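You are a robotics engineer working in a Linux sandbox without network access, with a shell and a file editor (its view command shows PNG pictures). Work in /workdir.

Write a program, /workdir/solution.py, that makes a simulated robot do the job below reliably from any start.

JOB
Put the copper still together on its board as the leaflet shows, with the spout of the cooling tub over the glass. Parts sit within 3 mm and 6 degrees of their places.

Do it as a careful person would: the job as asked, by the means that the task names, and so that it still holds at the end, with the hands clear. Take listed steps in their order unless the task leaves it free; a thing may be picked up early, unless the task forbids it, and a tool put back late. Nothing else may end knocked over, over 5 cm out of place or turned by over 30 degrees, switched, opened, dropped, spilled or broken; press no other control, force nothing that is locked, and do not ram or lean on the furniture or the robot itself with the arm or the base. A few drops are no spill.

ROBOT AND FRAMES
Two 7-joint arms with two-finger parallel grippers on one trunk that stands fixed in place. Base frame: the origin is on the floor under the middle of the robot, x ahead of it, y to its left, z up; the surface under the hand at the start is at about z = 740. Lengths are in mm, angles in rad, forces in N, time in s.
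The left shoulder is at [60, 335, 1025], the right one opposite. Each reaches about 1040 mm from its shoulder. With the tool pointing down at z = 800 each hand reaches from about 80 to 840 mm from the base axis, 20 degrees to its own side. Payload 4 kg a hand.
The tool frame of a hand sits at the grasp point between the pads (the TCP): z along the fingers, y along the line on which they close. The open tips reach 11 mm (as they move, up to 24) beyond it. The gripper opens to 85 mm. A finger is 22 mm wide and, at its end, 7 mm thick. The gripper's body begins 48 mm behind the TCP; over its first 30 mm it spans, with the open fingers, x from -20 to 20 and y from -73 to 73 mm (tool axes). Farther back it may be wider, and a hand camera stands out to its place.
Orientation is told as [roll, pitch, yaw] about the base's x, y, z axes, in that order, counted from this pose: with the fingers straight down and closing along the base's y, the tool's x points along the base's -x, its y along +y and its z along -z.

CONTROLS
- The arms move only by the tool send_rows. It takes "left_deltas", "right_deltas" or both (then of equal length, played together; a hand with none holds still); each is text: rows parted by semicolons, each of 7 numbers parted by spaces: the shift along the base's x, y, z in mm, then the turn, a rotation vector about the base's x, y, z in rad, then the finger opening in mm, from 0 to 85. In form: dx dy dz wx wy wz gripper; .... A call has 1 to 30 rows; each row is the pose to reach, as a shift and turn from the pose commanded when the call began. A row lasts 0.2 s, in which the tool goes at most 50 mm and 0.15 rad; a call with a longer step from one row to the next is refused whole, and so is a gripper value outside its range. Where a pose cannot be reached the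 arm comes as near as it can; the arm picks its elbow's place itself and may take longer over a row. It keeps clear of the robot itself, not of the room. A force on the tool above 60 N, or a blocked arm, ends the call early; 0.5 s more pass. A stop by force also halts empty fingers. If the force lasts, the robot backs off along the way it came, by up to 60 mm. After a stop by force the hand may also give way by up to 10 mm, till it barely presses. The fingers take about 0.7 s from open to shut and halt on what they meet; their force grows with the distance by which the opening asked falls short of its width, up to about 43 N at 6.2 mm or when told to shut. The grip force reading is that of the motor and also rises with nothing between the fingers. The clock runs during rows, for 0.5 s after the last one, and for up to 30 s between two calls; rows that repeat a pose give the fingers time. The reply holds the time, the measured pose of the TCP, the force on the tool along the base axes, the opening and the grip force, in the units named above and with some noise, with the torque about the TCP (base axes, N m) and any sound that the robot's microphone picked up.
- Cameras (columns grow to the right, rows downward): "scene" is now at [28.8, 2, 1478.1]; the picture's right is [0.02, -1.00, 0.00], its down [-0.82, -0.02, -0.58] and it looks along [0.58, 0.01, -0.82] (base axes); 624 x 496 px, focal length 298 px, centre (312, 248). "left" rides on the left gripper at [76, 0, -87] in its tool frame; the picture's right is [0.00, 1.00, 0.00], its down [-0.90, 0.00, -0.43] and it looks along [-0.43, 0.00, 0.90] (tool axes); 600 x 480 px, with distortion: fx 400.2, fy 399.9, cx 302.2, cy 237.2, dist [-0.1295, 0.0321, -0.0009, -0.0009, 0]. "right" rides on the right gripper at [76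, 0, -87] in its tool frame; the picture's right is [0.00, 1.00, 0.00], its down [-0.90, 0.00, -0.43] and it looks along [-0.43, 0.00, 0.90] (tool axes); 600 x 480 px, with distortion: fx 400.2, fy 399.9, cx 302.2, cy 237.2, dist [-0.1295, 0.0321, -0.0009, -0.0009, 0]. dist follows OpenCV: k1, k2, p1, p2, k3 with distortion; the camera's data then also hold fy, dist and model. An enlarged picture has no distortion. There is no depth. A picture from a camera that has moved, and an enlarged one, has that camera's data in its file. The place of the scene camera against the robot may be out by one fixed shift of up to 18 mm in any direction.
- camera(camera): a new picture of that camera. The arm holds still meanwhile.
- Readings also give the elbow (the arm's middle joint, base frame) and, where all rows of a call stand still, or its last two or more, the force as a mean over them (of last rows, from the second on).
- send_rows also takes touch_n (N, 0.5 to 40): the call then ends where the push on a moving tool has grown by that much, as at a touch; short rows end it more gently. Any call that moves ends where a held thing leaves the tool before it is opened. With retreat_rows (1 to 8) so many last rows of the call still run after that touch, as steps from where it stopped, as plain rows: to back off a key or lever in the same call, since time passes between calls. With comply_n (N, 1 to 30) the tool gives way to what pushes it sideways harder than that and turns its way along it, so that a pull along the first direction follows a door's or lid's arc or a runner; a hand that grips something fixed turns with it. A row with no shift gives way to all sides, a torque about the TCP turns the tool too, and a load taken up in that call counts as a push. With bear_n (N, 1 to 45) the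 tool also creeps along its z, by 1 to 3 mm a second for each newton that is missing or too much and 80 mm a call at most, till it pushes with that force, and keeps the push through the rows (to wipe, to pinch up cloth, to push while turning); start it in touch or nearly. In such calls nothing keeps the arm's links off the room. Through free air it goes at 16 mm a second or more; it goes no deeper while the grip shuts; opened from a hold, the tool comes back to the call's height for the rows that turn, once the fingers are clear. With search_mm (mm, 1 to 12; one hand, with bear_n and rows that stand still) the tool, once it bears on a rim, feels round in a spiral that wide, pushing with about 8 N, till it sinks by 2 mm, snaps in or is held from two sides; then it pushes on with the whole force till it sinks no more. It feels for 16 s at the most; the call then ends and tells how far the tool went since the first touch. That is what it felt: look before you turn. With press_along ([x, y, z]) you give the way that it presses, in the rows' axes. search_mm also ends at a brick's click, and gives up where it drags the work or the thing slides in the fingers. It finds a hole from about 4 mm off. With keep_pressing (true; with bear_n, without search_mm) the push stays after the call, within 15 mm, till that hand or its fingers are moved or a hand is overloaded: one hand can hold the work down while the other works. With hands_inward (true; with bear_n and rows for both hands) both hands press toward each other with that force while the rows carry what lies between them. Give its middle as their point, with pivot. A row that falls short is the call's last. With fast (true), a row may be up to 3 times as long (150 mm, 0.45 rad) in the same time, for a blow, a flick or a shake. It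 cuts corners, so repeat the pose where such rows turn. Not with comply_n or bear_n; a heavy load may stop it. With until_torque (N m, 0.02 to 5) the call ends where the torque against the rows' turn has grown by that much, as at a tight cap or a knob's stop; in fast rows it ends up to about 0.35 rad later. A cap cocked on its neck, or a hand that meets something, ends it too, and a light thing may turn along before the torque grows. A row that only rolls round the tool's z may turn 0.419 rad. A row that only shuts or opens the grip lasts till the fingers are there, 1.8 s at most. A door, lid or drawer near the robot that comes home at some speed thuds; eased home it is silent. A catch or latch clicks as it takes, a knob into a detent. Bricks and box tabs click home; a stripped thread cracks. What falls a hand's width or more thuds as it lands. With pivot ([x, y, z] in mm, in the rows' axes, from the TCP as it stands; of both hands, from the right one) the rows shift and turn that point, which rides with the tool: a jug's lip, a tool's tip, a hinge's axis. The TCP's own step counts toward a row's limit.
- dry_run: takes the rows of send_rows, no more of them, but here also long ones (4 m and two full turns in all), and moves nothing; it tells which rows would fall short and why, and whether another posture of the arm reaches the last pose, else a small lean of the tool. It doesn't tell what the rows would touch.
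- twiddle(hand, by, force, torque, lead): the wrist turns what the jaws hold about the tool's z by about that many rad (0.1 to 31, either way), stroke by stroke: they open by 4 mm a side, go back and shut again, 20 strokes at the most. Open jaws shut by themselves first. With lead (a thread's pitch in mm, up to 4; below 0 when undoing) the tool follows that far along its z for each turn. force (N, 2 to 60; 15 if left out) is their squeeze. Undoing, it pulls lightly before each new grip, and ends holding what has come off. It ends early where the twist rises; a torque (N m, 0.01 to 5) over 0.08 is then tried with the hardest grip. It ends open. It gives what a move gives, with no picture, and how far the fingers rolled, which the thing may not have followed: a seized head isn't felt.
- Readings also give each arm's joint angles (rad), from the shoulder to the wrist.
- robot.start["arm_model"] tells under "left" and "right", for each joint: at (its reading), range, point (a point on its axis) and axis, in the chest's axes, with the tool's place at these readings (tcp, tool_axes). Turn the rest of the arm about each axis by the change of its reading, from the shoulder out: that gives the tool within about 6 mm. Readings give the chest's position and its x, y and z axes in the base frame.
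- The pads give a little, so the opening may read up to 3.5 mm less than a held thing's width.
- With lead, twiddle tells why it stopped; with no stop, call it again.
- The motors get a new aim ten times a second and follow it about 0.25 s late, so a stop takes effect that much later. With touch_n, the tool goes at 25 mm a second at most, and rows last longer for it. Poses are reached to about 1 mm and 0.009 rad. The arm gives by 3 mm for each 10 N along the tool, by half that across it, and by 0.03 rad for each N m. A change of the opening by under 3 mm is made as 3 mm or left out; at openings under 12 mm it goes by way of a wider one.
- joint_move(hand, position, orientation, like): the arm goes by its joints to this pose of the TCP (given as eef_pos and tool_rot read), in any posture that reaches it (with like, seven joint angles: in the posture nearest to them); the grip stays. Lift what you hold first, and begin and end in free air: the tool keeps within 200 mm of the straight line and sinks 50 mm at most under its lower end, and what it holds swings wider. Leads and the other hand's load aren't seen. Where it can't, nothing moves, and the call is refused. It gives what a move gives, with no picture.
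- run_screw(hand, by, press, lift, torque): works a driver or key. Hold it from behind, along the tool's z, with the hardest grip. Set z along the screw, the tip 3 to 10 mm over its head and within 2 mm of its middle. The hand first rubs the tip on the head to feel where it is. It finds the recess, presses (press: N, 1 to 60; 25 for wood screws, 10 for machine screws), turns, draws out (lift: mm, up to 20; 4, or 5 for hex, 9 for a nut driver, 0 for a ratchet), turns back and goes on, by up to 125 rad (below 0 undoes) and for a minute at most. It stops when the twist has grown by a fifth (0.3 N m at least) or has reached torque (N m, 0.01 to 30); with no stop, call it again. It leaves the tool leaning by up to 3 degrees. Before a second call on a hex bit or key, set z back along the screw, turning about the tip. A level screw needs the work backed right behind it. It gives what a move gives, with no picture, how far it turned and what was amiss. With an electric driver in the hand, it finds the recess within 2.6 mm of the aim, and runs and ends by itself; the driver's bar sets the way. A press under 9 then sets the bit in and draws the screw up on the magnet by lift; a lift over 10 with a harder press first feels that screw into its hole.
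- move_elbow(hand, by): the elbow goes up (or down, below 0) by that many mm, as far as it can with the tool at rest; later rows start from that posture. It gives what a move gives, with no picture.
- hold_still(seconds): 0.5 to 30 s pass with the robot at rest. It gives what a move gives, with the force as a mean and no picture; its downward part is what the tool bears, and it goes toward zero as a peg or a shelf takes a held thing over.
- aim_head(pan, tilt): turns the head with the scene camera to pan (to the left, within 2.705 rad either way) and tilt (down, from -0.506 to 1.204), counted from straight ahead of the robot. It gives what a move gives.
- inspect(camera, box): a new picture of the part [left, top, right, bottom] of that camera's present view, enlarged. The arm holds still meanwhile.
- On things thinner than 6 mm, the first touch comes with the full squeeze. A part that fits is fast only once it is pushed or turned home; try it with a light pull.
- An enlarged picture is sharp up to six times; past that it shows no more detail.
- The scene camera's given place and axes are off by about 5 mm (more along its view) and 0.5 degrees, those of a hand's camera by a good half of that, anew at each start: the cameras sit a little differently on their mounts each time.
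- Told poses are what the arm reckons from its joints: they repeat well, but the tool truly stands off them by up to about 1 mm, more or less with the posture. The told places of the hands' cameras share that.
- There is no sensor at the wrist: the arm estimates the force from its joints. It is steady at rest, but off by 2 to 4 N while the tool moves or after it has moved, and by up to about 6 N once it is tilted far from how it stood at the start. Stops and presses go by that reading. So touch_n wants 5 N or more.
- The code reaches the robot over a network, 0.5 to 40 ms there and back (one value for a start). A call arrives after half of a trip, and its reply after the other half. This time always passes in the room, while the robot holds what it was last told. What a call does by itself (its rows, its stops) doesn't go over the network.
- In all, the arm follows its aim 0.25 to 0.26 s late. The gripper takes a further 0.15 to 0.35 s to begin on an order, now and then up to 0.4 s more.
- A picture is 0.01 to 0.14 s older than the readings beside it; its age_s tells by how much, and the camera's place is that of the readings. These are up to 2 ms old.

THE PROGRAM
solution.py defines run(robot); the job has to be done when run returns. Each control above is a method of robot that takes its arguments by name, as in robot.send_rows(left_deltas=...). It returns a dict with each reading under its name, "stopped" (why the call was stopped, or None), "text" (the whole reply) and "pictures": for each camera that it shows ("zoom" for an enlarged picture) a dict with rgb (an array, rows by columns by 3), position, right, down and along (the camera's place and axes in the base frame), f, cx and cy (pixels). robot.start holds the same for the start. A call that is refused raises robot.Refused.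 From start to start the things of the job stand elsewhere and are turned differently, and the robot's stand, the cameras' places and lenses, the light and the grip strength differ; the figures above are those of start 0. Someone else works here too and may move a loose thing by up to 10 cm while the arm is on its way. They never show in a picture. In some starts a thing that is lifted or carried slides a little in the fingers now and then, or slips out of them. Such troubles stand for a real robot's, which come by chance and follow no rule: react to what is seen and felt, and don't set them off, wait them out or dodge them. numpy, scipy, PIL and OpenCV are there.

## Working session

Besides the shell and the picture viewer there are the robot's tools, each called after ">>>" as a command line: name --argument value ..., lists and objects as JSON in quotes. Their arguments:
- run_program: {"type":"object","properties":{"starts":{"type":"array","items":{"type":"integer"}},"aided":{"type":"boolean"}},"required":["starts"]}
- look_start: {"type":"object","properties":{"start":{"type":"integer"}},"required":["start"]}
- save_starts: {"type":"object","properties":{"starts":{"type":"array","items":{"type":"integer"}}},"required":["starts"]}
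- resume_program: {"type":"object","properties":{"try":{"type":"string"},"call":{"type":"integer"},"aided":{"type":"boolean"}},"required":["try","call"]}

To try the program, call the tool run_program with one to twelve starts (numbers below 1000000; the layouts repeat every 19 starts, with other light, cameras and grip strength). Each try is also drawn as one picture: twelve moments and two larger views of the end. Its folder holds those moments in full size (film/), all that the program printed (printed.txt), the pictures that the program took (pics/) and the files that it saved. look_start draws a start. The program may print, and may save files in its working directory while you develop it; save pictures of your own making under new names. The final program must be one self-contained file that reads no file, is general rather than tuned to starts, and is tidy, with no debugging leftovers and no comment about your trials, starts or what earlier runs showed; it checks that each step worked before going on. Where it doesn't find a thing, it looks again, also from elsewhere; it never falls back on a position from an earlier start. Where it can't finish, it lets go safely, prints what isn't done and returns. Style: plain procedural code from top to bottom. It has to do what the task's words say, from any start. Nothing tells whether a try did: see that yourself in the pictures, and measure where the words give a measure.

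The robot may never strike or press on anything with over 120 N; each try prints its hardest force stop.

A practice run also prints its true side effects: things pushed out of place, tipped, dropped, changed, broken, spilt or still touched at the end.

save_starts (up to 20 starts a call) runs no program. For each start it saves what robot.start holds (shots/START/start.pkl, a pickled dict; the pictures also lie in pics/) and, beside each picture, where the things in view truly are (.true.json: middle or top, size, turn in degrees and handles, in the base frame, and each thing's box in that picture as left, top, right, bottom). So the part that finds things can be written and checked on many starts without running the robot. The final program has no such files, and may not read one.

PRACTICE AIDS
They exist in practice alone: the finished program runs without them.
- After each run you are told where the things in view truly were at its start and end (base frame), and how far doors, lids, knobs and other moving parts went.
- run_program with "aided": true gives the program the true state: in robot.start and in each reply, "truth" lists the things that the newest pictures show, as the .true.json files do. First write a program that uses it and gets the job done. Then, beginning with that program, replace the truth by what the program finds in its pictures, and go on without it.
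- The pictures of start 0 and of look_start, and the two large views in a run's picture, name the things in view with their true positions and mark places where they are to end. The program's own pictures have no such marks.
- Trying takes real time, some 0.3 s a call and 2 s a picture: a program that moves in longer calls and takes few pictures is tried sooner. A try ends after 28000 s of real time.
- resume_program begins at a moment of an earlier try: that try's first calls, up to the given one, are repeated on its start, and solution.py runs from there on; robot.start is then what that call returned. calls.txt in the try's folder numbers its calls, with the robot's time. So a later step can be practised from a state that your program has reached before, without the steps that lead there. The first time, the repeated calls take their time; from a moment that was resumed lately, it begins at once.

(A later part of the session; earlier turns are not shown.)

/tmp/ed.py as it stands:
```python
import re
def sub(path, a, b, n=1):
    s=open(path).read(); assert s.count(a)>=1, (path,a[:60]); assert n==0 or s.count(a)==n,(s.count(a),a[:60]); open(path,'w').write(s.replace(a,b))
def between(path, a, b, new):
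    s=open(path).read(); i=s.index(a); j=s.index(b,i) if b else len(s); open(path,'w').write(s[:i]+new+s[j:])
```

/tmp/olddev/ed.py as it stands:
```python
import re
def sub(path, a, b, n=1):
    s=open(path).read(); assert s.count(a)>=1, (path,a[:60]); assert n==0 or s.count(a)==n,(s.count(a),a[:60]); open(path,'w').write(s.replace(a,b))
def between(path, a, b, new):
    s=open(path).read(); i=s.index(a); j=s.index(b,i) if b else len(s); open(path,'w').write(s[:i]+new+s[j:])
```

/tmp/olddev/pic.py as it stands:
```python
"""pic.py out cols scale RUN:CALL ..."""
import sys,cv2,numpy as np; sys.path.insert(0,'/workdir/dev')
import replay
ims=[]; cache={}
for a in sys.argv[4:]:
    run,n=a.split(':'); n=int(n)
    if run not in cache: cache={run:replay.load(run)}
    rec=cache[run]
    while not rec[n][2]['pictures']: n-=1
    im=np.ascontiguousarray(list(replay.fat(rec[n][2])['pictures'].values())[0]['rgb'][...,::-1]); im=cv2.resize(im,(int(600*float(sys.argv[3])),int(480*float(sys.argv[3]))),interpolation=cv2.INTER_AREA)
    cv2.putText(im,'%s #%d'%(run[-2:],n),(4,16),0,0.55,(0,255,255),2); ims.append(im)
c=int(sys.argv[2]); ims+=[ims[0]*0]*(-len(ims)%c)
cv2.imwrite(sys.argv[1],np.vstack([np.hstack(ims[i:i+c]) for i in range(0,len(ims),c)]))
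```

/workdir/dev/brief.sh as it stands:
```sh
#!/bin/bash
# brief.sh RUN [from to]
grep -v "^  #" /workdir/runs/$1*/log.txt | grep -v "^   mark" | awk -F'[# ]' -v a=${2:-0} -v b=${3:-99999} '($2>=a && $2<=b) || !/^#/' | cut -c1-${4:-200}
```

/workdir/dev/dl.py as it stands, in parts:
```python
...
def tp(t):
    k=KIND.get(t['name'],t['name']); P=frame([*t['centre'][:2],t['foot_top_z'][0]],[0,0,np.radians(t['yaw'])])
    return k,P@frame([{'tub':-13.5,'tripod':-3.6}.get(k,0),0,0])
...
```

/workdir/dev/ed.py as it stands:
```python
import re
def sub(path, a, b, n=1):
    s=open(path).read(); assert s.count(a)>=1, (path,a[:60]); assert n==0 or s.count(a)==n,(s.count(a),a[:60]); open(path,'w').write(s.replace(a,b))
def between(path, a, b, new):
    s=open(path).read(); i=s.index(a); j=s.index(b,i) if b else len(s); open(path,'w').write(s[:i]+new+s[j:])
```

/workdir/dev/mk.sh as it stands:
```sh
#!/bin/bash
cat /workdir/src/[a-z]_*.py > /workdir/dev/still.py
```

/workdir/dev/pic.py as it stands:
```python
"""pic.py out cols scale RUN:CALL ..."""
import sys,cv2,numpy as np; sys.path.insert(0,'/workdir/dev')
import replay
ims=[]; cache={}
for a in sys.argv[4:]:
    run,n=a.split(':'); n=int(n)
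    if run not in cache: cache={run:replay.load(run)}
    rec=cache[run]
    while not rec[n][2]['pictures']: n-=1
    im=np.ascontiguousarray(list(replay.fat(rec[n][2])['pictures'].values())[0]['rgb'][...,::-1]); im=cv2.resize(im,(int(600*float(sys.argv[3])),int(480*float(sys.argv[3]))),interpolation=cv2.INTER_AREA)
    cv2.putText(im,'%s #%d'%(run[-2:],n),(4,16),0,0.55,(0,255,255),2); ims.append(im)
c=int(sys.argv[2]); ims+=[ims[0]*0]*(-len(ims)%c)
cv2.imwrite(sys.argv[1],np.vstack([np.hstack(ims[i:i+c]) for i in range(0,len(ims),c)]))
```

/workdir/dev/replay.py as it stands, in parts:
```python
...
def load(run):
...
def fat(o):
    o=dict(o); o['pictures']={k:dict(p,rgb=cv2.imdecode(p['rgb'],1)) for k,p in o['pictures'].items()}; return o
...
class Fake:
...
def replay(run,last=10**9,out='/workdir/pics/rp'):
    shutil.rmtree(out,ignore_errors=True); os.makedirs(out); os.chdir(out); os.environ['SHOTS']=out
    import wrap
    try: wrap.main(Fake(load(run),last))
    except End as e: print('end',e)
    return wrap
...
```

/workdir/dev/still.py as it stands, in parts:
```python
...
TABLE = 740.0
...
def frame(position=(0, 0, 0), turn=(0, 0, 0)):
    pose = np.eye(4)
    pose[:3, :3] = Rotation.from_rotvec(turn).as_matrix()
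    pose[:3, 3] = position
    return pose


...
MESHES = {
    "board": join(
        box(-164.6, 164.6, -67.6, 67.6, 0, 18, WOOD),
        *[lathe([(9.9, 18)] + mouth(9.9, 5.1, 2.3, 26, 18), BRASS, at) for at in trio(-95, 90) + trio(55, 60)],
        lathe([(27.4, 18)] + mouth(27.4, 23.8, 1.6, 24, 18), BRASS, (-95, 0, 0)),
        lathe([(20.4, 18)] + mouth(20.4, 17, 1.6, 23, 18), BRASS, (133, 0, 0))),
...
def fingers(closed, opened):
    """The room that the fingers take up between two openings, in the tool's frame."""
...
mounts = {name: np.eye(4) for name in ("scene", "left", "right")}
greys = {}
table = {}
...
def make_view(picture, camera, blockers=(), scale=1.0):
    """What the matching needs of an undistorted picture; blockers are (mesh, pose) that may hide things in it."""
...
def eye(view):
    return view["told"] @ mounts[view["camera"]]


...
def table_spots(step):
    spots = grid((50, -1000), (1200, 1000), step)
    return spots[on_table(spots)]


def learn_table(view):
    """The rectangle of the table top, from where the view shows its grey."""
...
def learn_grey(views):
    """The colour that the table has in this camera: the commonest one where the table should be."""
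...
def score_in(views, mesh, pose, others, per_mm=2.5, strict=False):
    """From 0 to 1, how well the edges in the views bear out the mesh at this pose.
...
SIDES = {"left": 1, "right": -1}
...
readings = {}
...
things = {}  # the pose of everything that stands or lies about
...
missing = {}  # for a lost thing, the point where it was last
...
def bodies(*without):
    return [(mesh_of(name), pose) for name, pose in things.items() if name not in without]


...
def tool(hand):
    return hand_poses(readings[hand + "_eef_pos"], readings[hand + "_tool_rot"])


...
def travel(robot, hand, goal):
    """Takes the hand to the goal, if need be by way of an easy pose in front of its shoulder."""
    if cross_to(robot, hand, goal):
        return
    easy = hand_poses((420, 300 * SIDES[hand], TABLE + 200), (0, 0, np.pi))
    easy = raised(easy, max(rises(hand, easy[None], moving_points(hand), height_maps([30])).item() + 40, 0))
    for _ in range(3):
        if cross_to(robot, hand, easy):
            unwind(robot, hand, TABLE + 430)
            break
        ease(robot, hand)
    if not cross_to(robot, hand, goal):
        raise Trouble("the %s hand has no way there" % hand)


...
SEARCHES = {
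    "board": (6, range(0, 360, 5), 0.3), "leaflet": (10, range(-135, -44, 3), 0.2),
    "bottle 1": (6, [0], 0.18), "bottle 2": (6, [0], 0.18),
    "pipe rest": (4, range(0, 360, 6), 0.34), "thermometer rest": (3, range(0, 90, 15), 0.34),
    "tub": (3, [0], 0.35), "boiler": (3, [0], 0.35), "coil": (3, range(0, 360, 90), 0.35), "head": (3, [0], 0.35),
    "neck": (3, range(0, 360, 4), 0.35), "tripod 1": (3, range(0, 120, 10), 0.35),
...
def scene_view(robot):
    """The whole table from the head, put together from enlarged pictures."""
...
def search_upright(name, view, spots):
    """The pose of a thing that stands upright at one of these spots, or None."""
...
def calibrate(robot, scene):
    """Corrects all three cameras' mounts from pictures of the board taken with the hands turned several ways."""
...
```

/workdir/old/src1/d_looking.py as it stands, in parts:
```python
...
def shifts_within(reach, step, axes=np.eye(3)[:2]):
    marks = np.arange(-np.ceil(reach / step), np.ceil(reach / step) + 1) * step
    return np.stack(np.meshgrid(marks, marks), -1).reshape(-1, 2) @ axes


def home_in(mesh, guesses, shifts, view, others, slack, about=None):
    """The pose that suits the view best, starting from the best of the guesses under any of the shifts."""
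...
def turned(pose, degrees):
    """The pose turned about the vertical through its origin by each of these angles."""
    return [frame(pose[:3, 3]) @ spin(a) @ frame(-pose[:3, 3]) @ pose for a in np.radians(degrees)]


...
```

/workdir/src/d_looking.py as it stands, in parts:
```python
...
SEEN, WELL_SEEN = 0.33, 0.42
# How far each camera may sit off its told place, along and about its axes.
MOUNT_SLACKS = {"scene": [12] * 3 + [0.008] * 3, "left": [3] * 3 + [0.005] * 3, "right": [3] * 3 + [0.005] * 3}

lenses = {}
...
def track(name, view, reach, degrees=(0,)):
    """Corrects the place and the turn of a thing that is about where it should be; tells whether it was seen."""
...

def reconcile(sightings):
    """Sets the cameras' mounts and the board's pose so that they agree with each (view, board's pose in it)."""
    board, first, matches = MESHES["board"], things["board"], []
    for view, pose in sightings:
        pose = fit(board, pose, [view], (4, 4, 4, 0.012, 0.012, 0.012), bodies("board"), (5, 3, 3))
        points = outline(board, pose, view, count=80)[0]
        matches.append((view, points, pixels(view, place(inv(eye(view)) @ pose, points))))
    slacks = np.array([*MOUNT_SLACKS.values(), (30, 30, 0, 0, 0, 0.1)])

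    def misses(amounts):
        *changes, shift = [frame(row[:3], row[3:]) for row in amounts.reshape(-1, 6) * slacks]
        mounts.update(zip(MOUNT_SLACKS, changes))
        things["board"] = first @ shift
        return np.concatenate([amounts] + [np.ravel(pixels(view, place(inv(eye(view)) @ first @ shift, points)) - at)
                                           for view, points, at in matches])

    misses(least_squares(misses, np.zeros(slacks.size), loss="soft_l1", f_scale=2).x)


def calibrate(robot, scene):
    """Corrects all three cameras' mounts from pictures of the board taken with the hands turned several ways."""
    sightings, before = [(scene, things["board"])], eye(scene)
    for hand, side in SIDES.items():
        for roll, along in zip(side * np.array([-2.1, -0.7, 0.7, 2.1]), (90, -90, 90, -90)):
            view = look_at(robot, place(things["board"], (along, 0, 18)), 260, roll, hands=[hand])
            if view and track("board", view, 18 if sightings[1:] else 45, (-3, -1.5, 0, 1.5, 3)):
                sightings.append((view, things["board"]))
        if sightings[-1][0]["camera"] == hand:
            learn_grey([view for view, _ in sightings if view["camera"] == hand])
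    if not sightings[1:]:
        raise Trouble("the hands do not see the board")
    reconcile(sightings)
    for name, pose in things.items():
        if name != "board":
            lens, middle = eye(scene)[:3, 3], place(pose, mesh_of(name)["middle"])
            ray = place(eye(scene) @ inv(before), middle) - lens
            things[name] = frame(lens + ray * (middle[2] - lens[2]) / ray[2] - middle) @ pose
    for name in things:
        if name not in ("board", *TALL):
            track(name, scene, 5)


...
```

```bash
cd /workdir && export OMP_NUM_THREADS=1 && python dev/replay.py 024_start77 54 >/dev/null; ls pics/rp | head -14; python - <<'E'
import cv2,glob,numpy as np
f=sorted(glob.glob('/workdir/pics/rp/*track_board.png'))[4:8]
ims=[cv2.imread(x) for x in f]
cv2.imwrite('/workdir/pics/a.png',np.vstack([np.hstack(ims[:2]),np.hstack(ims[2:])]))
E
grep -h "^mounts" runs/02[0-4]*/log.txt runs/01[6-9]*/log.txt | sed 's/board.*//' | cut -c8-200 | tail -40
```

```text
0021_track_board.png
0025_track_board.png
0029_track_board.png
0033_track_board.png
0041_track_board.png
0045_track_board.png
0049_track_board.png
0053_track_board.png
0053_track_boiler.png
0053_track_burner.png
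0053_track_coil.png
0053_track_glass.png
0053_track_head.png
0053_track_neck.png
{'scene': ([14.4, 30.6, -11.5], [0.2, -0.1, 0.0]), 'left': ([0.4, 3.2, 0.1], [0.5, -0.1, 0.0]), 'right': ([-3.6, -4.3, -0.7], [0.0, -0.0, -0.0])} 
{'scene': ([4.4, 20.2, -5.6], [0.3, -0.1, -0.3]), 'left': ([1.0, -1.8, -2.0], [0.3, -0.1, -0.1]), 'right': ([-1.8, -1.1, 2.3], [0.0, -0.1, 0.3])} 
{'scene': ([-8.9, 14.5, -1.1], [0.5, -0.2, -0.2]), 'left': ([-0.2, -0.4, 0.5], [0.1, 0.1, 0.0]), 'right': ([0.8, -0.1, -6.9], [-0.1, -0.1, -0.0])} 
{'scene': ([-9.1, 5.0, -0.8], [0.4, -0.1, 0.3]), 'left': ([2.5, 0.8, 1.0], [0.2, 0.1, 0.2]), 'right': ([0.3, 0.3, -6.4], [0.2, -0.1, 0.1])} 
{'scene': ([5.7, 19.1, -5.6], [0.8, -0.3, -0.3]), 'left': ([-0.2, -2.0, 3.8], [-0.2, -0.3, -0.3]), 'right': ([-2.8, -4.4, -5.3], [0.1, 0.1, -0.1])} 
{'scene': ([2.9, 20.8, -11.9], [0.7, -0.3, -0.2]), 'left': ([-1.6, 1.1, 2.5], [-0.1, -0.1, 0.1]), 'right': ([4.1, 3.2, 1.7], [-0.1, -0.3, 0.1])} 
{'scene': ([-8.6, 8.2, 1.4], [0.7, -0.1, 0.1]), 'left': ([-2.6, -3.2, -3.4], [0.3, 0.0, 0.2]), 'right': ([-0.8, -2.2, -3.4], [-0.0, 0.0, 0.2])} 
{'scene': ([15.1, 6.5, 17.7], [0.9, -0.3, 0.2]), 'left': ([-0.4, -2.4, 2.3], [-0.1, 0.2, 0.0]), 'right': ([-1.5, -0.9, 3.9], [-0.0, -0.1, 0.5])} 
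{'scene': ([7.7, 6.1, 0.5], [0.7, 0.1, 0.4]), 'left': ([0.0, 0.5, 2.5], [0.5, 0.2, -0.1]), 'right': ([-1.0, -1.3, 0.3], [-0.1, -0.0, 0.0])} 
{'scene': ([-6.5, 10.2, 4.9], [0.6, 0.1, -0.3]), 'left': ([-0.8, -2.2, 1.4], [0.1, 0.1, 0.0]), 'right': ([0.6, -1.5, -6.4], [0.1, -0.1, -0.2])} 
{'scene': ([4.0, 14.8, 0.9], [0.5, -0.2, -0.3]), 'left': ([-0.6, -2.3, -0.5], [0.1, 0.2, -0.4]), 'right': ([1.0, 2.6, -4.1], [-0.1, 0.3, -0.5])} 
{'scene': ([8.1, 2.6, 6.0], [0.7, 0.3, -0.5]), 'left': ([3.3, -1.1, 5.4], [-0.0, 0.0, -0.2]), 'right': ([-4.2, 4.6, -3.5], [0.3, 0.1, -0.1])} 
{'scene': ([-3.9, 1.6, -1.2], [0.4, -0.0, 0.3]), 'left': ([-1.2, -2.5, -2.2], [-0.3, 0.1, 0.3]), 'right': ([1.0, -0.7, 5.7], [0.0, -0.1, -0.0])} 
{'scene': ([-5.2, 5.0, 6.6], [0.5, 0.2, -0.1]), 'left': ([-2.6, 1.2, -2.6], [-0.2, -0.2, 0.2]), 'right': ([2.7, 2.4, -2.7], [0.1, -0.2, 0.2])} 
{'scene': ([-4.7, 9.4, -7.8], [0.5, -0.1, -0.0]), 'left': ([1.4, 0.9, -4.2], [0.1, 0.2, 0.0]), 'right': ([-1.1, -3.5, 6.0], [-0.2, 0.1, 0.1])} 
{'scene': ([-2.6, 7.5, 1.1], [1.0, -0.2, -0.4]), 'left': ([-2.2, -4.3, 1.6], [-0.3, -0.3, -0.2]), 'right': ([0.9, 4.9, -4.8], [0.6, -0.2, 0.2])} 
{'scene': ([10.4, 5.5, -2.3], [-0.0, -0.1, -0.3]), 'left': ([1.5, -1.2, -0.2], [0.1, -0.1, 0.1]), 'right': ([-2.7, 1.0, 3.5], [-0.1, 0.1, 0.0])} 
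{'scene': ([-12.6, 20.1, -3.6], [1.0, -0.2, 0.1]), 'left': ([2.1, 1.1, -3.9], [-0.1, -0.3, 0.3]), 'right': ([-5.0, 3.6, 7.5], [0.2, 0.6, 0.3])} 
{'scene': ([5.8, 16.6, -0.7], [0.3, 0.2, 0.1]), 'left': ([-0.7, 2.2, -4.3], [0.1, 0.0, 0.2]), 'right': ([-0.9, 2.2, -6.4], [0.3, 0.1, 0.0])} 
{'scene': ([-1.5, 3.7, 2.0], [0.7, -0.4, -0.4]), 'left': ([-1.0, -3.0, -0.1], [-0.1, -0.2, -0.4]), 'right': ([-1.7, 3.7, -0.2], [0.2, 0.1, -0.6])} 
{'scene': ([0.9, 8.4, 5.0], [0.5, -0.8, -0.9]), 'left': ([-3.9, -0.4, 4.8], [0.2, 0.4, -0.9]), 'right': ([-0.6, 1.1, 5.6], [0.1, 0.3, -1.0])} 
{'scene': ([11.6, 4.7, 3.9], [0.4, 0.2, 0.2]), 'left': ([0.1, 0.6, 0.2], [-0.4, -0.2, 0.3]), 'right': ([-0.4, -1.7, -1.2], [-0.2, -0.3, 0.6])} 
{'scene': ([-10.5, 8.0, -10.0], [0.7, 0.3, 0.4]), 'left': ([2.8, -1.3, 3.0], [0.1, -0.1, 0.2]), 'right': ([-0.7, 0.1, -5.6], [-0.0, -0.2, 0.1])} 
{'scene': ([6.7, 4.8, 14.7], [0.6, -0.5, -1.0]), 'left': ([-2.0, -1.7, 0.1], [0.3, 0.3, -1.2]), 'right': ([-4.0, 2.3, -0.3], [-0.0, 0.4, -1.5])} 
{'scene': ([6.4, 0.1, -0.1], [0.5, 0.1, 0.1]), 'left': ([3.2, 1.2, -3.7], [0.3, -0.0, 0.3]), 'right': ([0.6, -1.0, 2.2], [-0.0, -0.3, 0.1])} 
{'scene': ([-0.3, 7.1, 1.8], [0.3, 0.8, 1.2]), 'left': ([0.1, -2.3, -1.9], [-0.1, -0.6, 1.3]), 'right': ([1.3, -0.8, -0.8], [0.0, -0.2, 1.4])} 
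{'scene': ([1.7, 6.7, -4.2], [0.5, -0.8, -1.3]), 'left': ([-1.4, -0.3, 1.0], [-0.2, 0.5, -1.2]), 'right': ([-3.3, 0.8, 4.9], [0.3, 0.6, -0.9])} 
{'scene': ([-10.2, -1.6, -7.6], [0.5, -0.1, -0.3]), 'left': ([-2.2, 1.7, 4.1], [-0.0, -0.1, -0.3]), 'right': ([-2.8, 0.3, 3.9], [0.4, 0.4, -0.2])} 
{'scene': ([-0.6, 19.8, -15.0], [0.3, 0.4, 0.8]), 'left': ([-0.8, -1.2, -0.7], [0.1, -0.4, 1.0]), 'right': ([-0.6, -5.9, 3.6], [-0.0, -0.3, 0.7])} 
{'scene': ([-7.7, 1.0, 5.0], [0.3, -0.9, -1.4]), 'left': ([-1.6, 0.1, 2.4], [0.1, 0.6, -0.9]), 'right': ([-3.0, 2.0, -1.7], [0.1, 0.6, -0.8])} 
{'scene': ([-4.8, 7.2, -5.0], [0.5, -0.0, 0.0]), 'left': ([-3.3, 2.1, -0.5], [-0.8, -0.0, -0.5]), 'right': ([-1.5, 0.1, -2.3], [-0.0, -0.2, 0.2])} 
{'scene': ([-4.6, 8.5, 5.4], [0.5, -0.3, -0.1]), 'left': ([-4.0, -1.2, 4.3], [0.1, 0.3, 0.1]), 'right': ([1.3, 0.6, 5.4], [0.0, -0.2, -0.2])} 
{'scene': ([-1.5, 6.6, 13.9], [0.6, 0.1, -0.1]), 'left': ([-1.3, -2.9, -0.3], [0.1, 0.0, -0.1]), 'right': ([-1.5, 1.2, -0.4], [-0.2, -0.2, -0.4])} 
{'scene': ([6.5, 20.7, -15.1], [0.4, -0.1, 0.0]), 'left': ([-2.4, -1.6, -1.1], [0.0, 0.0, 0.1]), 'right': ([-2.2, -6.3, 3.5], [-0.0, 0.1, 0.0])} 
{'scene': ([-4.8, 7.1, -5.0], [0.5, 0.0, 0.1]), 'left': ([-3.2, 1.2, -0.7], [-1.0, -0.1, -0.5]), 'right': ([-1.9, 0.1, -3.0], [0.0, -0.2, 0.3])} 
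{'scene': ([7.3, 9.8, 5.8], [0.3, 0.1, 0.2]), 'left': ([-1.5, -2.4, 1.8], [0.2, -0.4, 0.0]), 'right': ([0.9, 1.9, -3.5], [0.2, 0.1, 0.2])} 
{'scene': ([12.0, 31.6, -9.7], [0.3, 0.1, 0.1]), 'left': ([0.0, 1.8, 0.5], [0.2, -0.1, 0.1]), 'right': ([-6.1, -3.9, -1.4], [0.1, 0.1, 0.4])} 
```

View /workdir/pics/a.png

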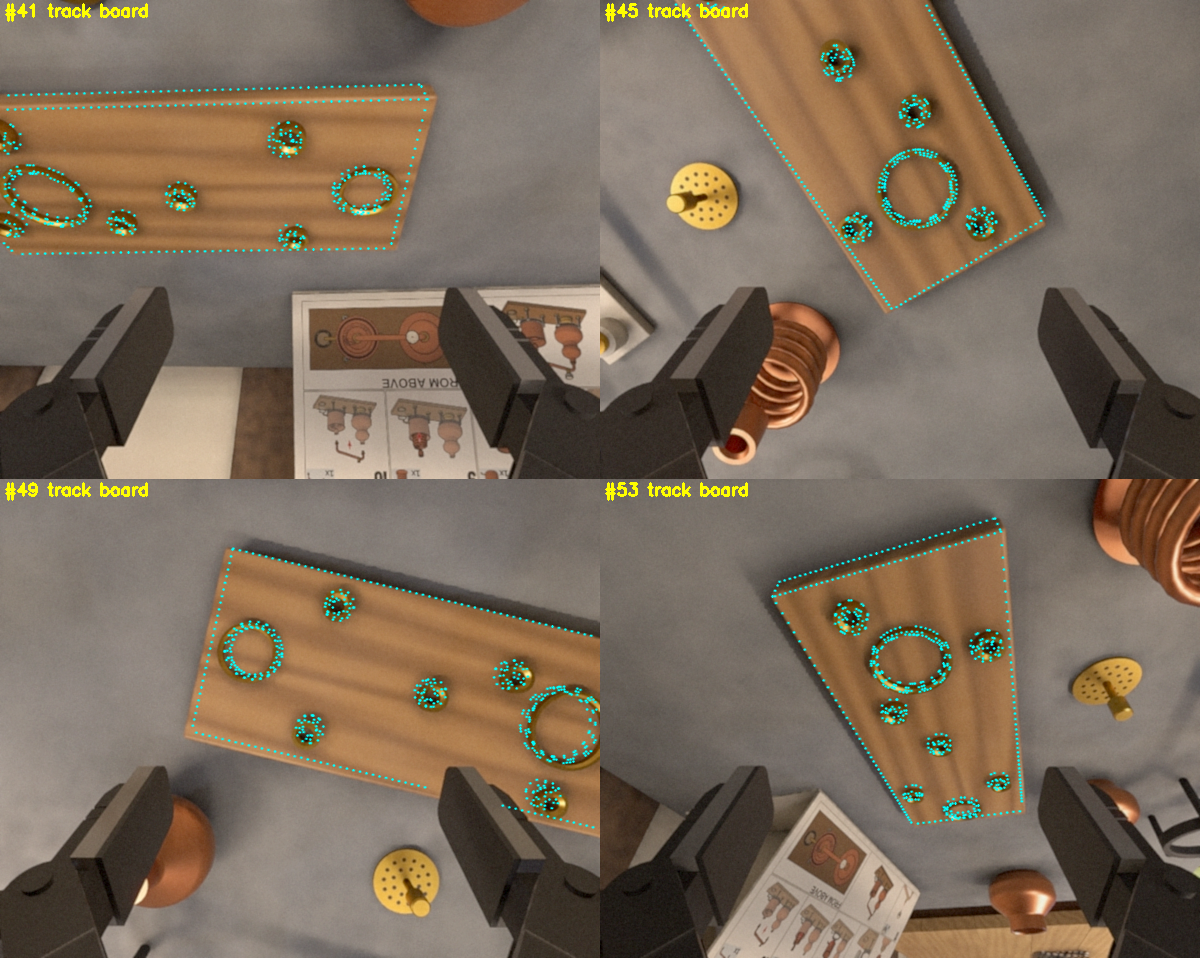

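```bash
cd /workdir && export OMP_NUM_THREADS=1 && cat > dev/t38.py <<'E'
"""offline calibration over recorded runs: t38.py part nparts"""
import sys; sys.path.insert(0,'/workdir/dev')
from dl import *
import replay,os,time,copy
def data(run):
    p='/tmp/cal_%s.pkl'%run
    if os.path.exists(p): return pickle.load(open(p,'rb'))
    rec=replay.load(run); out=dict(scene=[],hands=[],later=[])
    for n,(k,kw,o) in enumerate(rec[:140]):
        if k in('camera','inspect'):
            if kw['camera']=='scene':
                if not out['hands']: out['scene'].append((k,kw,o))
            else: out['hands' if len(out['hands'])<8 else 'later'].append((kw['camera'],{a:b for a,b in rec[n-1][2].items() if a!='pictures'},o))
    out['truth']=[t for t in rec[0][2].get('truth') or []]+[t for k,kw,o in out['scene'] for t in o.get('truth') or []]
    for v in (S.mounts,): v.update({k:np.eye(4) for k in v})
    S.greys.clear(); S.things.clear(); S.missing.clear()
    f=replay.Fake([rec[0]]+out['scene']); S.park=lambda *a,**k:None
    S.table.update(pose=frame((600,0,TABLE)),half=np.array([600,1200])); sc=S.scene_view(f); learn_grey([sc]); learn_table(sc)
    for name in SEARCHES:
        P=search_upright(name,sc,table_spots(SEARCHES[name][0]))
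        if P is not None: S.things[name]=P
    out.update(things=dict(S.things),table=dict(S.table),greys=dict(S.greys),pic=sc['picture']); out['scene']=None
    pickle.dump(out,open(p,'wb')); return out
def view(hand,rd,o):
    S.readings.update(rd); w=round(rd[hand+'_gripper_width'])
    v=make_view(replay.fat(o)['pictures']['zoom'],hand,[(fingers(max(w-1,0),w+2),tool(hand))])
    if hand not in greys: learn_grey([v])
    return v
RUNS=sorted({r.split('/')[-2][-2:]:r.split('/')[-2] for r in sorted(glob.glob('/workdir/runs/01[6-9]*/rec.pkl')+glob.glob('/workdir/runs/02*/rec.pkl'))}.values())
if __name__=='__main__':
    for run in RUNS[int(sys.argv[1])::int(sys.argv[2])]:
        d=data(run); S.mounts.update({k:np.eye(4) for k in S.mounts})
        for k in('things','table','greys'): getattr(S,k).clear(); getattr(S,k).update(copy.deepcopy(d[k]))
        todo=list(d['hands']); vs=[]
        def look_at(robot,*a,hands=None,**k):
            if todo and todo[0][0]==hands[0]: vs.append(view(*todo.pop(0))); return vs[-1]
        S.look_at=look_at; t0=time.process_time(); S.calibrate(None,make_view(d['pic'],'scene')); t0=time.process_time()-t0
        B=[tp(t)[1] for t in d['truth'] if t['name']=='still board']; e=(S.things['board']-B[0])[:2,3] if B else [0,0]
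        sc={h:np.mean([score_in([v],MESHES['board'],S.things['board'],bodies('board')) for v in vs if v['camera']==h] or [0]) for h in SIDES}
        print(run[-2:],'%.3f %.3f'%tuple(sc.values()),'board %5.1f %5.1f'%tuple(e),*['%5.1f'%x for h in SIDES for x in S.mounts[h][:3,3]],'%.0fs'%t0,flush=True)
E
(timeout 570 python dev/t38.py 0 2 > /tmp/c_old0 2>&1 & timeout 570 python dev/t38.py 1 2 > /tmp/c_old1 2>&1; wait); sort /tmp/c_old[01] | wc -l; sort /tmp/c_old[01] | tail -4
```

```text
32
70 0.587 0.622 board  -0.3   0.1   1.4   0.9  -4.2  -1.1  -3.5   6.0 2s
71 0.535 0.527 board  -1.1   0.6  -2.2  -4.3   1.6   0.9   4.9  -4.8 2s
72 0.645 0.725 board   0.5  -0.0   1.5  -1.2  -0.2  -2.7   1.0   3.5 2s
77 0.596 0.506 board  -0.1   0.3   2.1   1.1  -3.9  -5.0   3.6   7.5 2s
```

```bash
cd /workdir && export OMP_NUM_THREADS=1 && cat > /tmp/e7.py <<'E'
import sys; sys.path.insert(0,'/workdir/dev')
from ed import *
p='/workdir/src/d_looking.py'
sub(p,'''MOUNT_SLACKS = {"scene": [12] * 3 + [0.008] * 3, "left": [3] * 3 + [0.005] * 3, "right": [3] * 3 + [0.005] * 3}
''','''MOUNT_SLACKS = {"scene": [12] * 3 + [0.008] * 3, "left": [3, 3, 6] + [0.005] * 3, "right": [3, 3, 6] + [0.005] * 3}
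BOARD_SLACK = (6, 6, 6, 0.015, 0.015, 0.015)
''')
sub(p,'''(4, 4, 4, 0.012, 0.012, 0.012), bodies("board"), (5, 3, 3))''','''BOARD_SLACK, bodies("board"), (5, 3, 3))''')
sub(p,'''def reconcile(''','''def sight_board(view, reach):
    """The pose that the board seems to have through a camera whose mount is not yet known, or None."""
    board, others = MESHES["board"], bodies("board")
    shifts = np.vstack([shifts_within(reach, 1.8) + depth * eye(view)[:3, 2] for depth in range(-15, 16, 5)])
    pose = home_in(board, turned(things["board"], (-3, -1.5, 0, 1.5, 3)), shifts, [view], others, BOARD_SLACK, None, 0.8)
    return pose if score_in([view], board, pose, others) > SEEN else None


def reconcile(''')
sub(p,'''            if view and track("board", view, 18 if sightings[1:] else 45, (-3, -1.5, 0, 1.5, 3)):
                sightings.append((view, things["board"]))
''','''            pose = view and sight_board(view, 25 if sightings[1:] else 45)
            if pose is not None:
                sightings.append((view, pose))
                things["board"] = frame((*pose[:2, 3], TABLE), (0, 0, np.arctan2(pose[1, 0], pose[0, 0])))
''')
sub(p,'''    reconcile(sightings)
''','''    for _ in range(3):
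        reconcile(sightings)
        sightings = [(view, things["board"]) for view, _ in sightings]
''')
E
python /tmp/e7.py && dev/mk.sh && (timeout 570 python dev/t38.py 0 2 > /tmp/c_new0 2>&1 & timeout 570 python dev/t38.py 1 2 > /tmp/c_new1 2>&1; wait); paste <(sort /tmp/c_old[01]) <(sort /tmp/c_new[01] | cut -c3-)
```

```text
38 0.682 0.655 board  -0.5  -0.4  -0.4   2.4  -4.4  -1.0   2.0  -6.5 2s	 0.681 0.654 board  -0.6  -0.5  -0.2   2.5  -4.4  -0.9   2.3  -6.5 4s
39 0.662 0.593 board   0.3   0.4  -1.5  -2.8  -0.1  -2.5   3.2  -0.5 2s	 0.660 0.592 board   0.3   0.4  -1.4  -2.9  -0.1  -2.4   3.2  -0.5 4s
40 0.621 0.653 board  -0.6   0.3  -2.9  -1.1   4.7   0.8   0.8   5.4 2s	 0.621 0.652 board  -0.6   0.3  -3.0  -1.3   4.8   0.9   0.8   5.4 4s
41 0.699 0.680 board   0.9   0.1   0.1   0.7   0.2  -0.6  -1.9  -1.2 2s	 0.702 0.681 board   0.9   0.1   0.1   0.5   0.1  -0.6  -2.0  -1.2 4s
42 0.671 0.650 board   0.5   0.3   2.7  -1.3   2.9  -0.8   0.3  -5.4 2s	 0.669 0.647 board   0.5   0.3   2.6  -1.3   2.9  -0.8   0.3  -5.5 4s
43 0.667 0.674 board   0.2  -0.2  -0.8  -2.5   0.2  -2.2   1.6  -0.4 2s	 0.669 0.673 board   0.2  -0.2  -0.8  -2.5   0.2  -2.1   1.6  -0.4 4s
45 0.641 0.695 board   0.8  -0.4   3.2   1.2  -3.7   0.6  -0.7   2.2 2s	 0.641 0.690 board   0.8  -0.5   3.3   1.3  -3.7   0.7  -0.7   2.2 4s
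46 0.646 0.723 board   0.5  -0.2   0.3  -2.5  -1.8   1.5  -0.8  -0.8 3s	 0.646 0.720 board   0.5  -0.2   0.3  -2.6  -1.9   1.2  -0.9  -0.8 3s
47 0.709 0.638 board  -0.6   0.5  -1.5  -0.1   1.0  -3.5   0.4   4.8 2s	 0.710 0.639 board  -0.6   0.5  -1.5  -0.3   1.0  -3.6   0.5   4.9 4s
48 0.702 0.690 board   0.1   1.3  -2.2   1.6   4.0  -2.8  -0.1   3.8 2s	 0.702 0.689 board   0.1   1.3  -2.1   1.5   4.0  -2.9   0.1   3.9 4s
49 0.690 0.665 board  -0.4  -0.8  -2.6  -1.7  -0.9  -2.0  -5.6   3.1 2s	 0.688 0.673 board  -0.4  -0.7  -2.7  -1.7  -1.0  -1.8  -6.0   3.7 4s
51 0.709 0.669 board   0.2   0.6  -1.4  -0.0   2.4  -3.0   1.8  -1.7 2s	 0.710 0.672 board   0.2   0.6  -1.5   0.0   2.4  -3.2   1.9  -1.7 4s
52 0.683 0.663 board  -0.5  -0.6  -3.3   1.2  -0.5  -1.4   0.6  -2.8 2s	 0.684 0.665 board  -0.5  -0.5  -3.2   0.8  -0.4  -1.4   0.7  -2.8 4s
53 0.666 0.653 board  -0.3  -0.5  -2.4  -3.0   2.0   1.4   1.1  -3.4 2s	 0.665 0.653 board  -0.3  -0.5  -2.3  -3.0   2.0   1.3   1.2  -3.4 4s
54 0.556 0.524 board  -0.6  -0.6   0.4   3.2   0.1  -3.6  -4.3  -0.7 2s	 0.555 0.528 board  -0.6  -0.6   0.4   3.3   0.1  -3.4  -4.2  -0.7 4s
57 0.601 0.621 board  -0.7  -0.0   1.0  -1.8  -2.0  -1.8  -1.1   2.3 2s	 0.601 0.624 board  -0.8  -0.0   1.1  -1.8  -2.0  -1.8  -1.1   2.4 5s
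58 0.707 0.689 board  -0.7  -0.0  -0.2  -0.4   0.5   0.8  -0.1  -6.9 1s	 0.704 0.687 board  -0.7   0.0  -0.2  -0.4   0.5   0.7  -0.1  -6.9 4s
59 0.633 0.630 board  -1.1   0.8   2.5   0.8   1.0   0.3   0.3  -6.4 2s	 0.645 0.636 board  -1.1   0.6   2.4   0.4   1.1   0.9  -0.4  -6.5 4s
60 0.701 0.671 board  -0.3   0.0  -0.2  -2.0   3.8  -2.8  -4.4  -5.3 2s	 0.704 0.672 board  -0.3   0.0  -0.1  -2.2   3.8  -2.8  -4.4  -5.3 4s
61 0.671 0.633 board  -0.0  -0.1  -1.6   1.1   2.5   4.1   3.2   1.7 2s	 0.671 0.633 board  -0.0  -0.1  -1.6   1.0   2.5   4.1   3.1   1.7 4s
62 0.694 0.710 board   0.1  -0.3  -2.6  -3.2  -3.4  -0.8  -2.2  -3.4 2s	 0.697 0.709 board   0.1  -0.3  -2.7  -3.0  -3.5  -0.9  -2.2  -3.4 4s
63 0.593 0.656 board  -0.4   0.3  -0.4  -2.4   2.3  -1.5  -0.9   3.9 2s	 0.592 0.654 board  -0.4   0.3  -0.4  -2.6   2.4  -1.6  -1.0   4.0 4s
64 0.627 0.627 board   0.4   0.1   0.0   0.5   2.5  -1.0  -1.3   0.3 2s	 0.628 0.625 board   0.4   0.1  -0.1   0.7   2.6  -0.9  -1.4   0.4 3s
65 0.612 0.626 board   0.0  -0.3  -0.8  -2.2   1.4   0.6  -1.5  -6.4 2s	 0.607 0.627 board   0.0  -0.3  -0.8  -2.2   1.4   0.6  -1.6  -6.4 4s
66 0.706 0.544 board   0.4  -0.3  -0.6  -2.3  -0.5   1.0   2.6  -4.1 2s	 0.697 0.615 board   0.1  -0.1  -0.3  -2.0  -0.7   2.0   1.1  -5.0 3s
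67 0.663 0.627 board   0.7  -0.5   3.3  -1.1   5.4  -4.2   4.6  -3.5 2s	 0.662 0.625 board   0.6  -0.4   3.4  -1.1   5.6  -4.4   4.6  -3.5 4s
68 0.670 0.702 board   0.4  -0.6  -1.2  -2.5  -2.2   1.0  -0.7   5.7 2s	 0.683 0.712 board   0.4  -0.5  -1.3  -2.4  -2.3   1.2  -0.4   5.9 3s
69 0.639 0.649 board   0.3   0.3  -2.6   1.2  -2.6   2.7   2.4  -2.7 2s	 0.641 0.651 board   0.3   0.3  -2.4   1.1  -2.6   2.6   2.5  -2.8 3s
70 0.587 0.622 board  -0.3   0.1   1.4   0.9  -4.2  -1.1  -3.5   6.0 2s	 0.590 0.618 board  -0.3   0.1   1.3   0.9  -4.3  -1.0  -3.6   6.2 3s
71 0.535 0.527 board  -1.1   0.6  -2.2  -4.3   1.6   0.9   4.9  -4.8 2s	 0.538 0.530 board  -1.1   0.5  -2.1  -4.4   1.7   0.9   5.2  -4.8 3s
72 0.645 0.725 board   0.5  -0.0   1.5  -1.2  -0.2  -2.7   1.0   3.5 2s	 0.645 0.728 board   0.5  -0.0   1.5  -1.1  -0.2  -2.6   0.8   3.6 3s
77 0.596 0.506 board  -0.1   0.3   2.1   1.1  -3.9  -5.0   3.6   7.5 2s	 0.609 0.599 board  -0.2   0.4   2.3   0.9  -3.9  -0.5   1.6  10.2 3s
```

```bash
cd /workdir && export OMP_NUM_THREADS=1 && dev/brief.sh 024_start77 667 9999 190 | grep -v "seek\|still 0" | tail -48; grep -h "mark thermo" runs/02[0-2]*/log.txt runs/01[6-9]*/log.txt | awk '{print $4,$NF}' | tr -d ')' | tr '\n' ';'; grep -n "examine thermo" runs/024_start72/log.txt | cut -c1-30
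```

```text
#741 track neck right True 0.55 ([597.9, 61.6, 751.6], [-91.7, 0.0, 67.4]) ('TILT 92/92 mid', [-0.5, -1.1, 1.0])
#748 inhand neck 0.77 change ([-0.3, -0.7, -0.2], [0.8, 0.0, 2.4]) ('TILT 92/92 mid', [-0.3, -0.2, 1.3])
#748 PLAN neck 1 right 11.5 depth 0 tipz 23.2 lean [0.73, 1.22] span/bend/roll/twist [[655.0, 650.0], [1.1, 1.5], [1.3, 2.5], [-0.8, 1.1]] ([590.0, -202.8, 741.6], [20.0, 0.0, 0.0]) 1.4s
#760 track pipe rest right True 0.66 ([436.6, 56.7, 740.0], [-0.0, -0.0, -84.5]) None
#760 track thermometer rest right True 0.57 ([430.7, -110.6, 740.0], [-0.0, 0.0, -1.7]) ([0.7, -0.6, -0.0], 88.0)
#760 fallen right [(0.59, [584.0, -195.0, 751.0], 89), (0.56, [583.0, -195.0, 761.0], 96), (0.53, [584.0, -198.0, 737.0], 70)] 21s
#764 track thermometer rest right True 0.61 ([431.0, -109.3, 740.0], [-0.0, 0.0, -0.9]) ([1.0, 0.7, -0.0], 89.0)
#773 track thermometer rest right True 0.54 ([427.6, -104.7, 740.0], [0.0, 0.0, 0.3]) ([-2.4, 5.3, -0.0], 90.0)
#773 examine neck True 3 views [0.61, 0.6, 0.41, 0.38, 0.61, 0.55, 0.55, 0.56, 0.44, 0.56, 0.57, 0.57, 0.57, 0.57, 0.57] ([582.2, -193.5, 751.4], [92.2, 0.4, -5.7]) ('TILT 92/92 mid', [0.2, 
#773 PLAN neck 2 right 11.5 depth 12.3 tipz 24.0 lean [0.91, 0.7] span/bend/roll/twist [[594.0, 639.0], [1.2, 0.8], [2.4, 2.0], [1.0, -0.7]]  2.0s
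#778 track neck right True 0.64 ([579.5, -191.2, 751.4], [92.2, 0.4, -6.1]) ('TILT 92/92 mid', [-2.8, 1.9, 0.5])
#782 track neck right True 0.68 ([578.8, -191.6, 751.4], [92.2, 0.4, -6.0]) ('TILT 92/92 mid', [-3.4, 1.5, 0.5])
#789 inhand neck 0.60 change ([0.6, -1.5, -0.4], [0.5, 0.1, 0.3]) ('TILT 92/92 mid', [-3.6, 0.9, 3.7])
#789 PLAN neck 2 right 11.5 depth 12.3 tipz 23.7 lean [0.91, 0.7] span/bend/roll/twist [[587.0, 637.0], [1.2, 0.8], [2.4, 2.0], [1.0, -0.7]]  0.0s
#794 inhand neck 0.49 change ([-0.4, 0.4, -0.2], [-0.2, -0.0, 0.1]) ([-4.7, -1.3, 2.9], -2.0)
#804 PUT neck
#817 examine neck True 3 views [0.43, 0.32, 0.6, 0.6, 0.36, 0.53, 0.53, 0.53, 0.27] ([709.6, 38.7, 916.8], [0.6, 3.5, 93.6]) ('TILT 5/4 mid', [-1.0, 0.8, 2.9]) off ([1.3, -2.8, 8.4], [0.6, 3
#817 PLAN neck 3 left 11.5 depth 12.3 tipz 57.5 lean [0.76, 0.7] span/bend/roll/twist [[671.0, 677.0], [1.3, 1.3], [1.6, 1.6], [-0.8, -0.7]]  3.6s
#823 track neck left True 0.51 ([709.7, 40.2, 916.8], [0.6, 3.5, 92.9]) ('TILT 5/4 mid', [-0.9, 2.3, 2.9])
#827 track neck left True 0.56 ([709.9, 39.9, 916.8], [0.6, 3.5, 92.8]) ('TILT 5/4 mid', [-0.7, 2.0, 2.9])
#834 inhand neck 0.63 change ([2.2, -0.7, 0.9], [-0.2, -0.8, 0.7]) ('TILT 5/4 mid', [-0.6, 3.2, 0.9])
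#834 PLAN neck 3 left 11.5 depth 12.3 tipz 59.0 lean [0.76, 0.68] span/bend/roll/twist [[681.0, 682.0], [1.4, 1.4], [1.6, 1.6], [-0.8, -0.7]]  0.1s
#838 inhand neck 0.65 change ([-0.0, 0.2, -0.1], [0.0, -0.0, 0.0]) ([-0.8, 3.1, 1.7], -0.0)
#848 PUT neck
#850 examine neck True 1 views [0.53, 0.53] ([708.1, 36.9, 908.4], [-0.0, -0.0, 91.5]) ([0.1, 0.9, 1.4], -1.0) off ([-1.6, -0.8, -0.0], [0.0, -0.0, -0.1])
#854 examine thermometer True 1 views [0.67, 0.67] ([366.8, -40.4, 740.0], [-0.0, 0.0, -86.3]) ([-0.2, -0.4, 0.0], 1.0) off 
#854 PLAN thermometer 0 right 30 depth 13 tipz 21.3 lean [0.52, 0.52] span/bend/roll/twist [[538.0, 669.0], [1.2, 1.2], [-0.5, 2.2], [0.4, -0.4]]  0.6s
#862 track thermometer right True 0.59 ([365.3, -38.4, 740.0], [-0.0, 0.0, -86.3]) ([-1.7, 1.6, 0.0], 1.0)
#866 track thermometer right True 0.56 ([364.7, -37.5, 740.0], [-0.0, 0.0, -86.4]) ([-2.3, 2.5, 0.0], 1.0)
#873 inhand thermometer 0.78 change ([2.5, -4.6, -3.7], [-4.0, 0.0, 6.1]) ('TILT 6/7 mid', [1.3, 2.2, 2.2])
#873 PLAN thermometer 0 right 30 depth 13 tipz 18.4 lean [0.52, 0.53] span/bend/roll/twist [[539.0, 689.0], [1.2, 1.3], [-0.5, 2.3], [0.4, -0.5]]  0.1s
#878 inhand thermometer 0.67 change ([0.6, 1.0, 0.2], [-0.2, 0.1, -0.6]) ([-2.0, -0.5, 3.8], -2.0)
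#889 PUT thermometer
#891 examine thermometer True 1 views [0.45, 0.45] ([710.4, -11.0, 995.8], [-0.0, -0.0, 104.3]) ([1.4, -1.0, 0.8], 10.0) off ([-2.9, -2.1, -0.0], [0.0, -0.0, 13.1])
#891 PLAN thermometer 0 right 30 depth 13 tipz 21.3 lean [0.52, 0.52] span/bend/roll/twist [[657.0, 638.0], [1.1, 0.9], [0.8, 0.5], [0.4, 0.3]]  0.3s
#895 track thermometer right True 0.67 ([706.9, -7.8, 995.8], [-0.0, -0.0, 104.2]) ([-2.1, 2.2, 0.8], 10.0)
#899 track thermometer right True 0.62 ([706.0, -7.5, 995.8], [-0.0, -0.0, 104.2]) ([-3.0, 2.5, 0.8], 10.0)
#906 inhand thermometer 0.53 change ([-0.1, -2.7, -0.5], [0.4, -0.0, -0.4]) ([-3.9, 2.6, 1.7], 11.0)
#906 PLAN thermometer 0 right 30 depth 13 tipz 20.4 lean [0.52, 0.52] span/bend/roll/twist [[664.0, 638.0], [1.1, 0.9], [0.8, 0.5], [0.4, 0.3]]  0.0s
#910 inhand thermometer 0.51 change ([0.6, 0.2, -0.9], [0.0, 0.1, 0.2]) ([-3.3, 3.0, 2.7], 10.0)
#921 PUT thermometer
#936 examine thermometer True 4 views [0.61, 0.61, 0.59, 0.58, 0.59, 0.52, 0.53, 0.5, 0.54, 0.44, 0.43, 0.47, 0.44, 0.47] ([710.2, -10.9, 996.5], [-3.1, 3.1, 90.5]) ([0.2, -0.9, 1.5], 9.0) o
#945 track pipe rest scene True 0.78 ([431.9, 58.8, 740.0], [-0.0, -0.0, -83.8]) None
#945 track thermometer rest scene True 0.72 ([427.2, -107.8, 740.0], [0.0, 0.0, -0.6]) None
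#945 review [] [0.78, 0.72, 0.57, 0.67, 0.63, 0.62, 0.8, 0.47, 0.68, 0.63]
#945 PRINT The still is put together.
VERDICT BAD ['thermometer'] burn 0.7/0 trip 0.5/1 trip 0.9/0 boil 1.3/0 siev 1.1/0 head 1.2/0 glas 1.0/0 tub 1.5/2 coil 1.6/0 neck 1.8/1 ther 1.5/10 rss 333 t 1440
real 1578 s
0.57/0.05 1.0;0.38/0.04 -1.0;0.55/0.04 0.0;0.39/0.03 -2.0;0.60/0.04 1.0;0.59/0.06 1.0;0.63/0.08 -1.0;0.38/0.04 -4.0;0.57/0.04 0.0;0.32/0.04 0.0;0.55/0.06 -1.0;0.39/0.04 2.0;0.59/0.05 1.0;0.00/0.00 -69.0;0.00/0.00 85.0;0.00/0.00 -70.0;0.62/0.04 0.0;0.47/0.06 1.0;0.56/0.03 2.0;0.37/0.04 1.0;0.59/0.05 1.0;0.00/0.00 -1.3];0.00/0.00 -1.6];0.17/0.17 -28.7];0.13/0.13 -28.2];0.17/0.12 -28.2];0.00/0.00 -6.0];0.00/0.00 -1.6];0.00/0.00 5.9];0.00/0.00 -6.2];0.00/0.00 -5.8];0.00/0.00 -8.1];0.00/0.00 -9.9];0.00/0.00 -1.7];0.00/0.00 -1.2];0.00/0.00 5.8];0.00/0.00 -1.9];0.00/0.00 -6.0];0.16/0.15 -24.0];0.34/0.30 -22.6];0.38/0.35 -19.4];0.15/0.15 -2.9];0.00/0.00 -20.2];0.16/0.15 -20.9];0.00/0.00 -21.6];0.22/0.18 -24.9];0.35/0.31 -23.6];0.00/0.00 -25.3];0.76/0.75 3.9];0.00/0.00 -19.2];0.00/0.00 -18.7];0.00/0.00 -19.3];0.20/0.15 -3.8];0.27/0.21 -0.2];0.00/0.00 0.3];0.00/0.00 -19.6];0.00/0.00 -19.2];0.00/0.00 -20.7];0.76/0.74 1.6];0.76/0.76 -18.6];0.00/0.00 -18.8];0.00/0.00 -21.0];0.15/0.14 -20.5];0.00/0.00 -21.9];0.18/0.17 -24.9];0.75/0.74 2.3];0.63/0.60 -12.9];0.00/0.00 -13.8];0.23/0.17 -15.7];0.00/0.00 -18.5];0.00/0.00 -18.4];0.00/0.00 -19.2];0.36/0.33 -16.3];0.00/0.00 None;0.00/0.00 None;0.61/0.61 None;0.48/0.46 None;0.57/0.05 1.0;0.77/0.77 None;0.00/0.00 None;0.00/0.00 None;0.00/0.00 None;0.00/0.00 None;0.00/0.00 None;0.00/0.00 None;0.00/0.00 None;0.00/0.00 None;0.00/0.00 None;0.00/0.00 None;0.00/0.00 None;0.00/0.00 None;0.00/0.00 None;0.00/0.00 None;0.00/0.00 None;0.00/0.00 None;0.00/0.00 None;0.00/0.00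 None;0.00/0.00 None;0.00/0.00 None;0.00/0.00 None;0.00/0.00 None;0.00/0.00 None;0.00/0.00 None;0.00/0.00 None;0.00/0.00 None;0.00/0.00 None;0.00/0.00 None;0.00/0.00 None;0.00/0.00 None;0.00/0.00 None;0.00/0.00 None;0.00/0.00 None;0.00/0.00 None;0.00/0.00 None;0.00/0.00 None;0.00/0.00 None;0.00/0.00 None;0.00/0.00 None;0.00/0.00 None;0.00/0.00 None;0.00/0.00 None;0.00/0.00 None;0.00/0.00 None;0.00/0.00 None;0.00/0.00 None;0.62/0.09 -1.0;0.48/0.05 -3.0;0.56/0.05 2.0;0.54/0.05 0.0;0.54/0.06 -1.0;0.45/0.05 -1.0;0.57/0.06 2.0;0.53/0.04 -1.0;0.61/0.04 -0.0;0.30/0.13 -0.0;0.43/0.09 -3.0;0.49/0.05 0.0;0.49/0.05 1.0;0.55/0.05 1.0;0.50/0.03 -0.0;455:#446 examine thermometer T
490:#480 examine thermometer T
524:#512 examine thermometer T
```

```bash
cd /workdir && export OMP_NUM_THREADS=1 && python dev/pic.py pics/a.png 3 0.6 024_start72:446 024_start72:480 024_start72:512 024_start77:891 024_start77:928 024_start77:936
```

```text
(no output)
```

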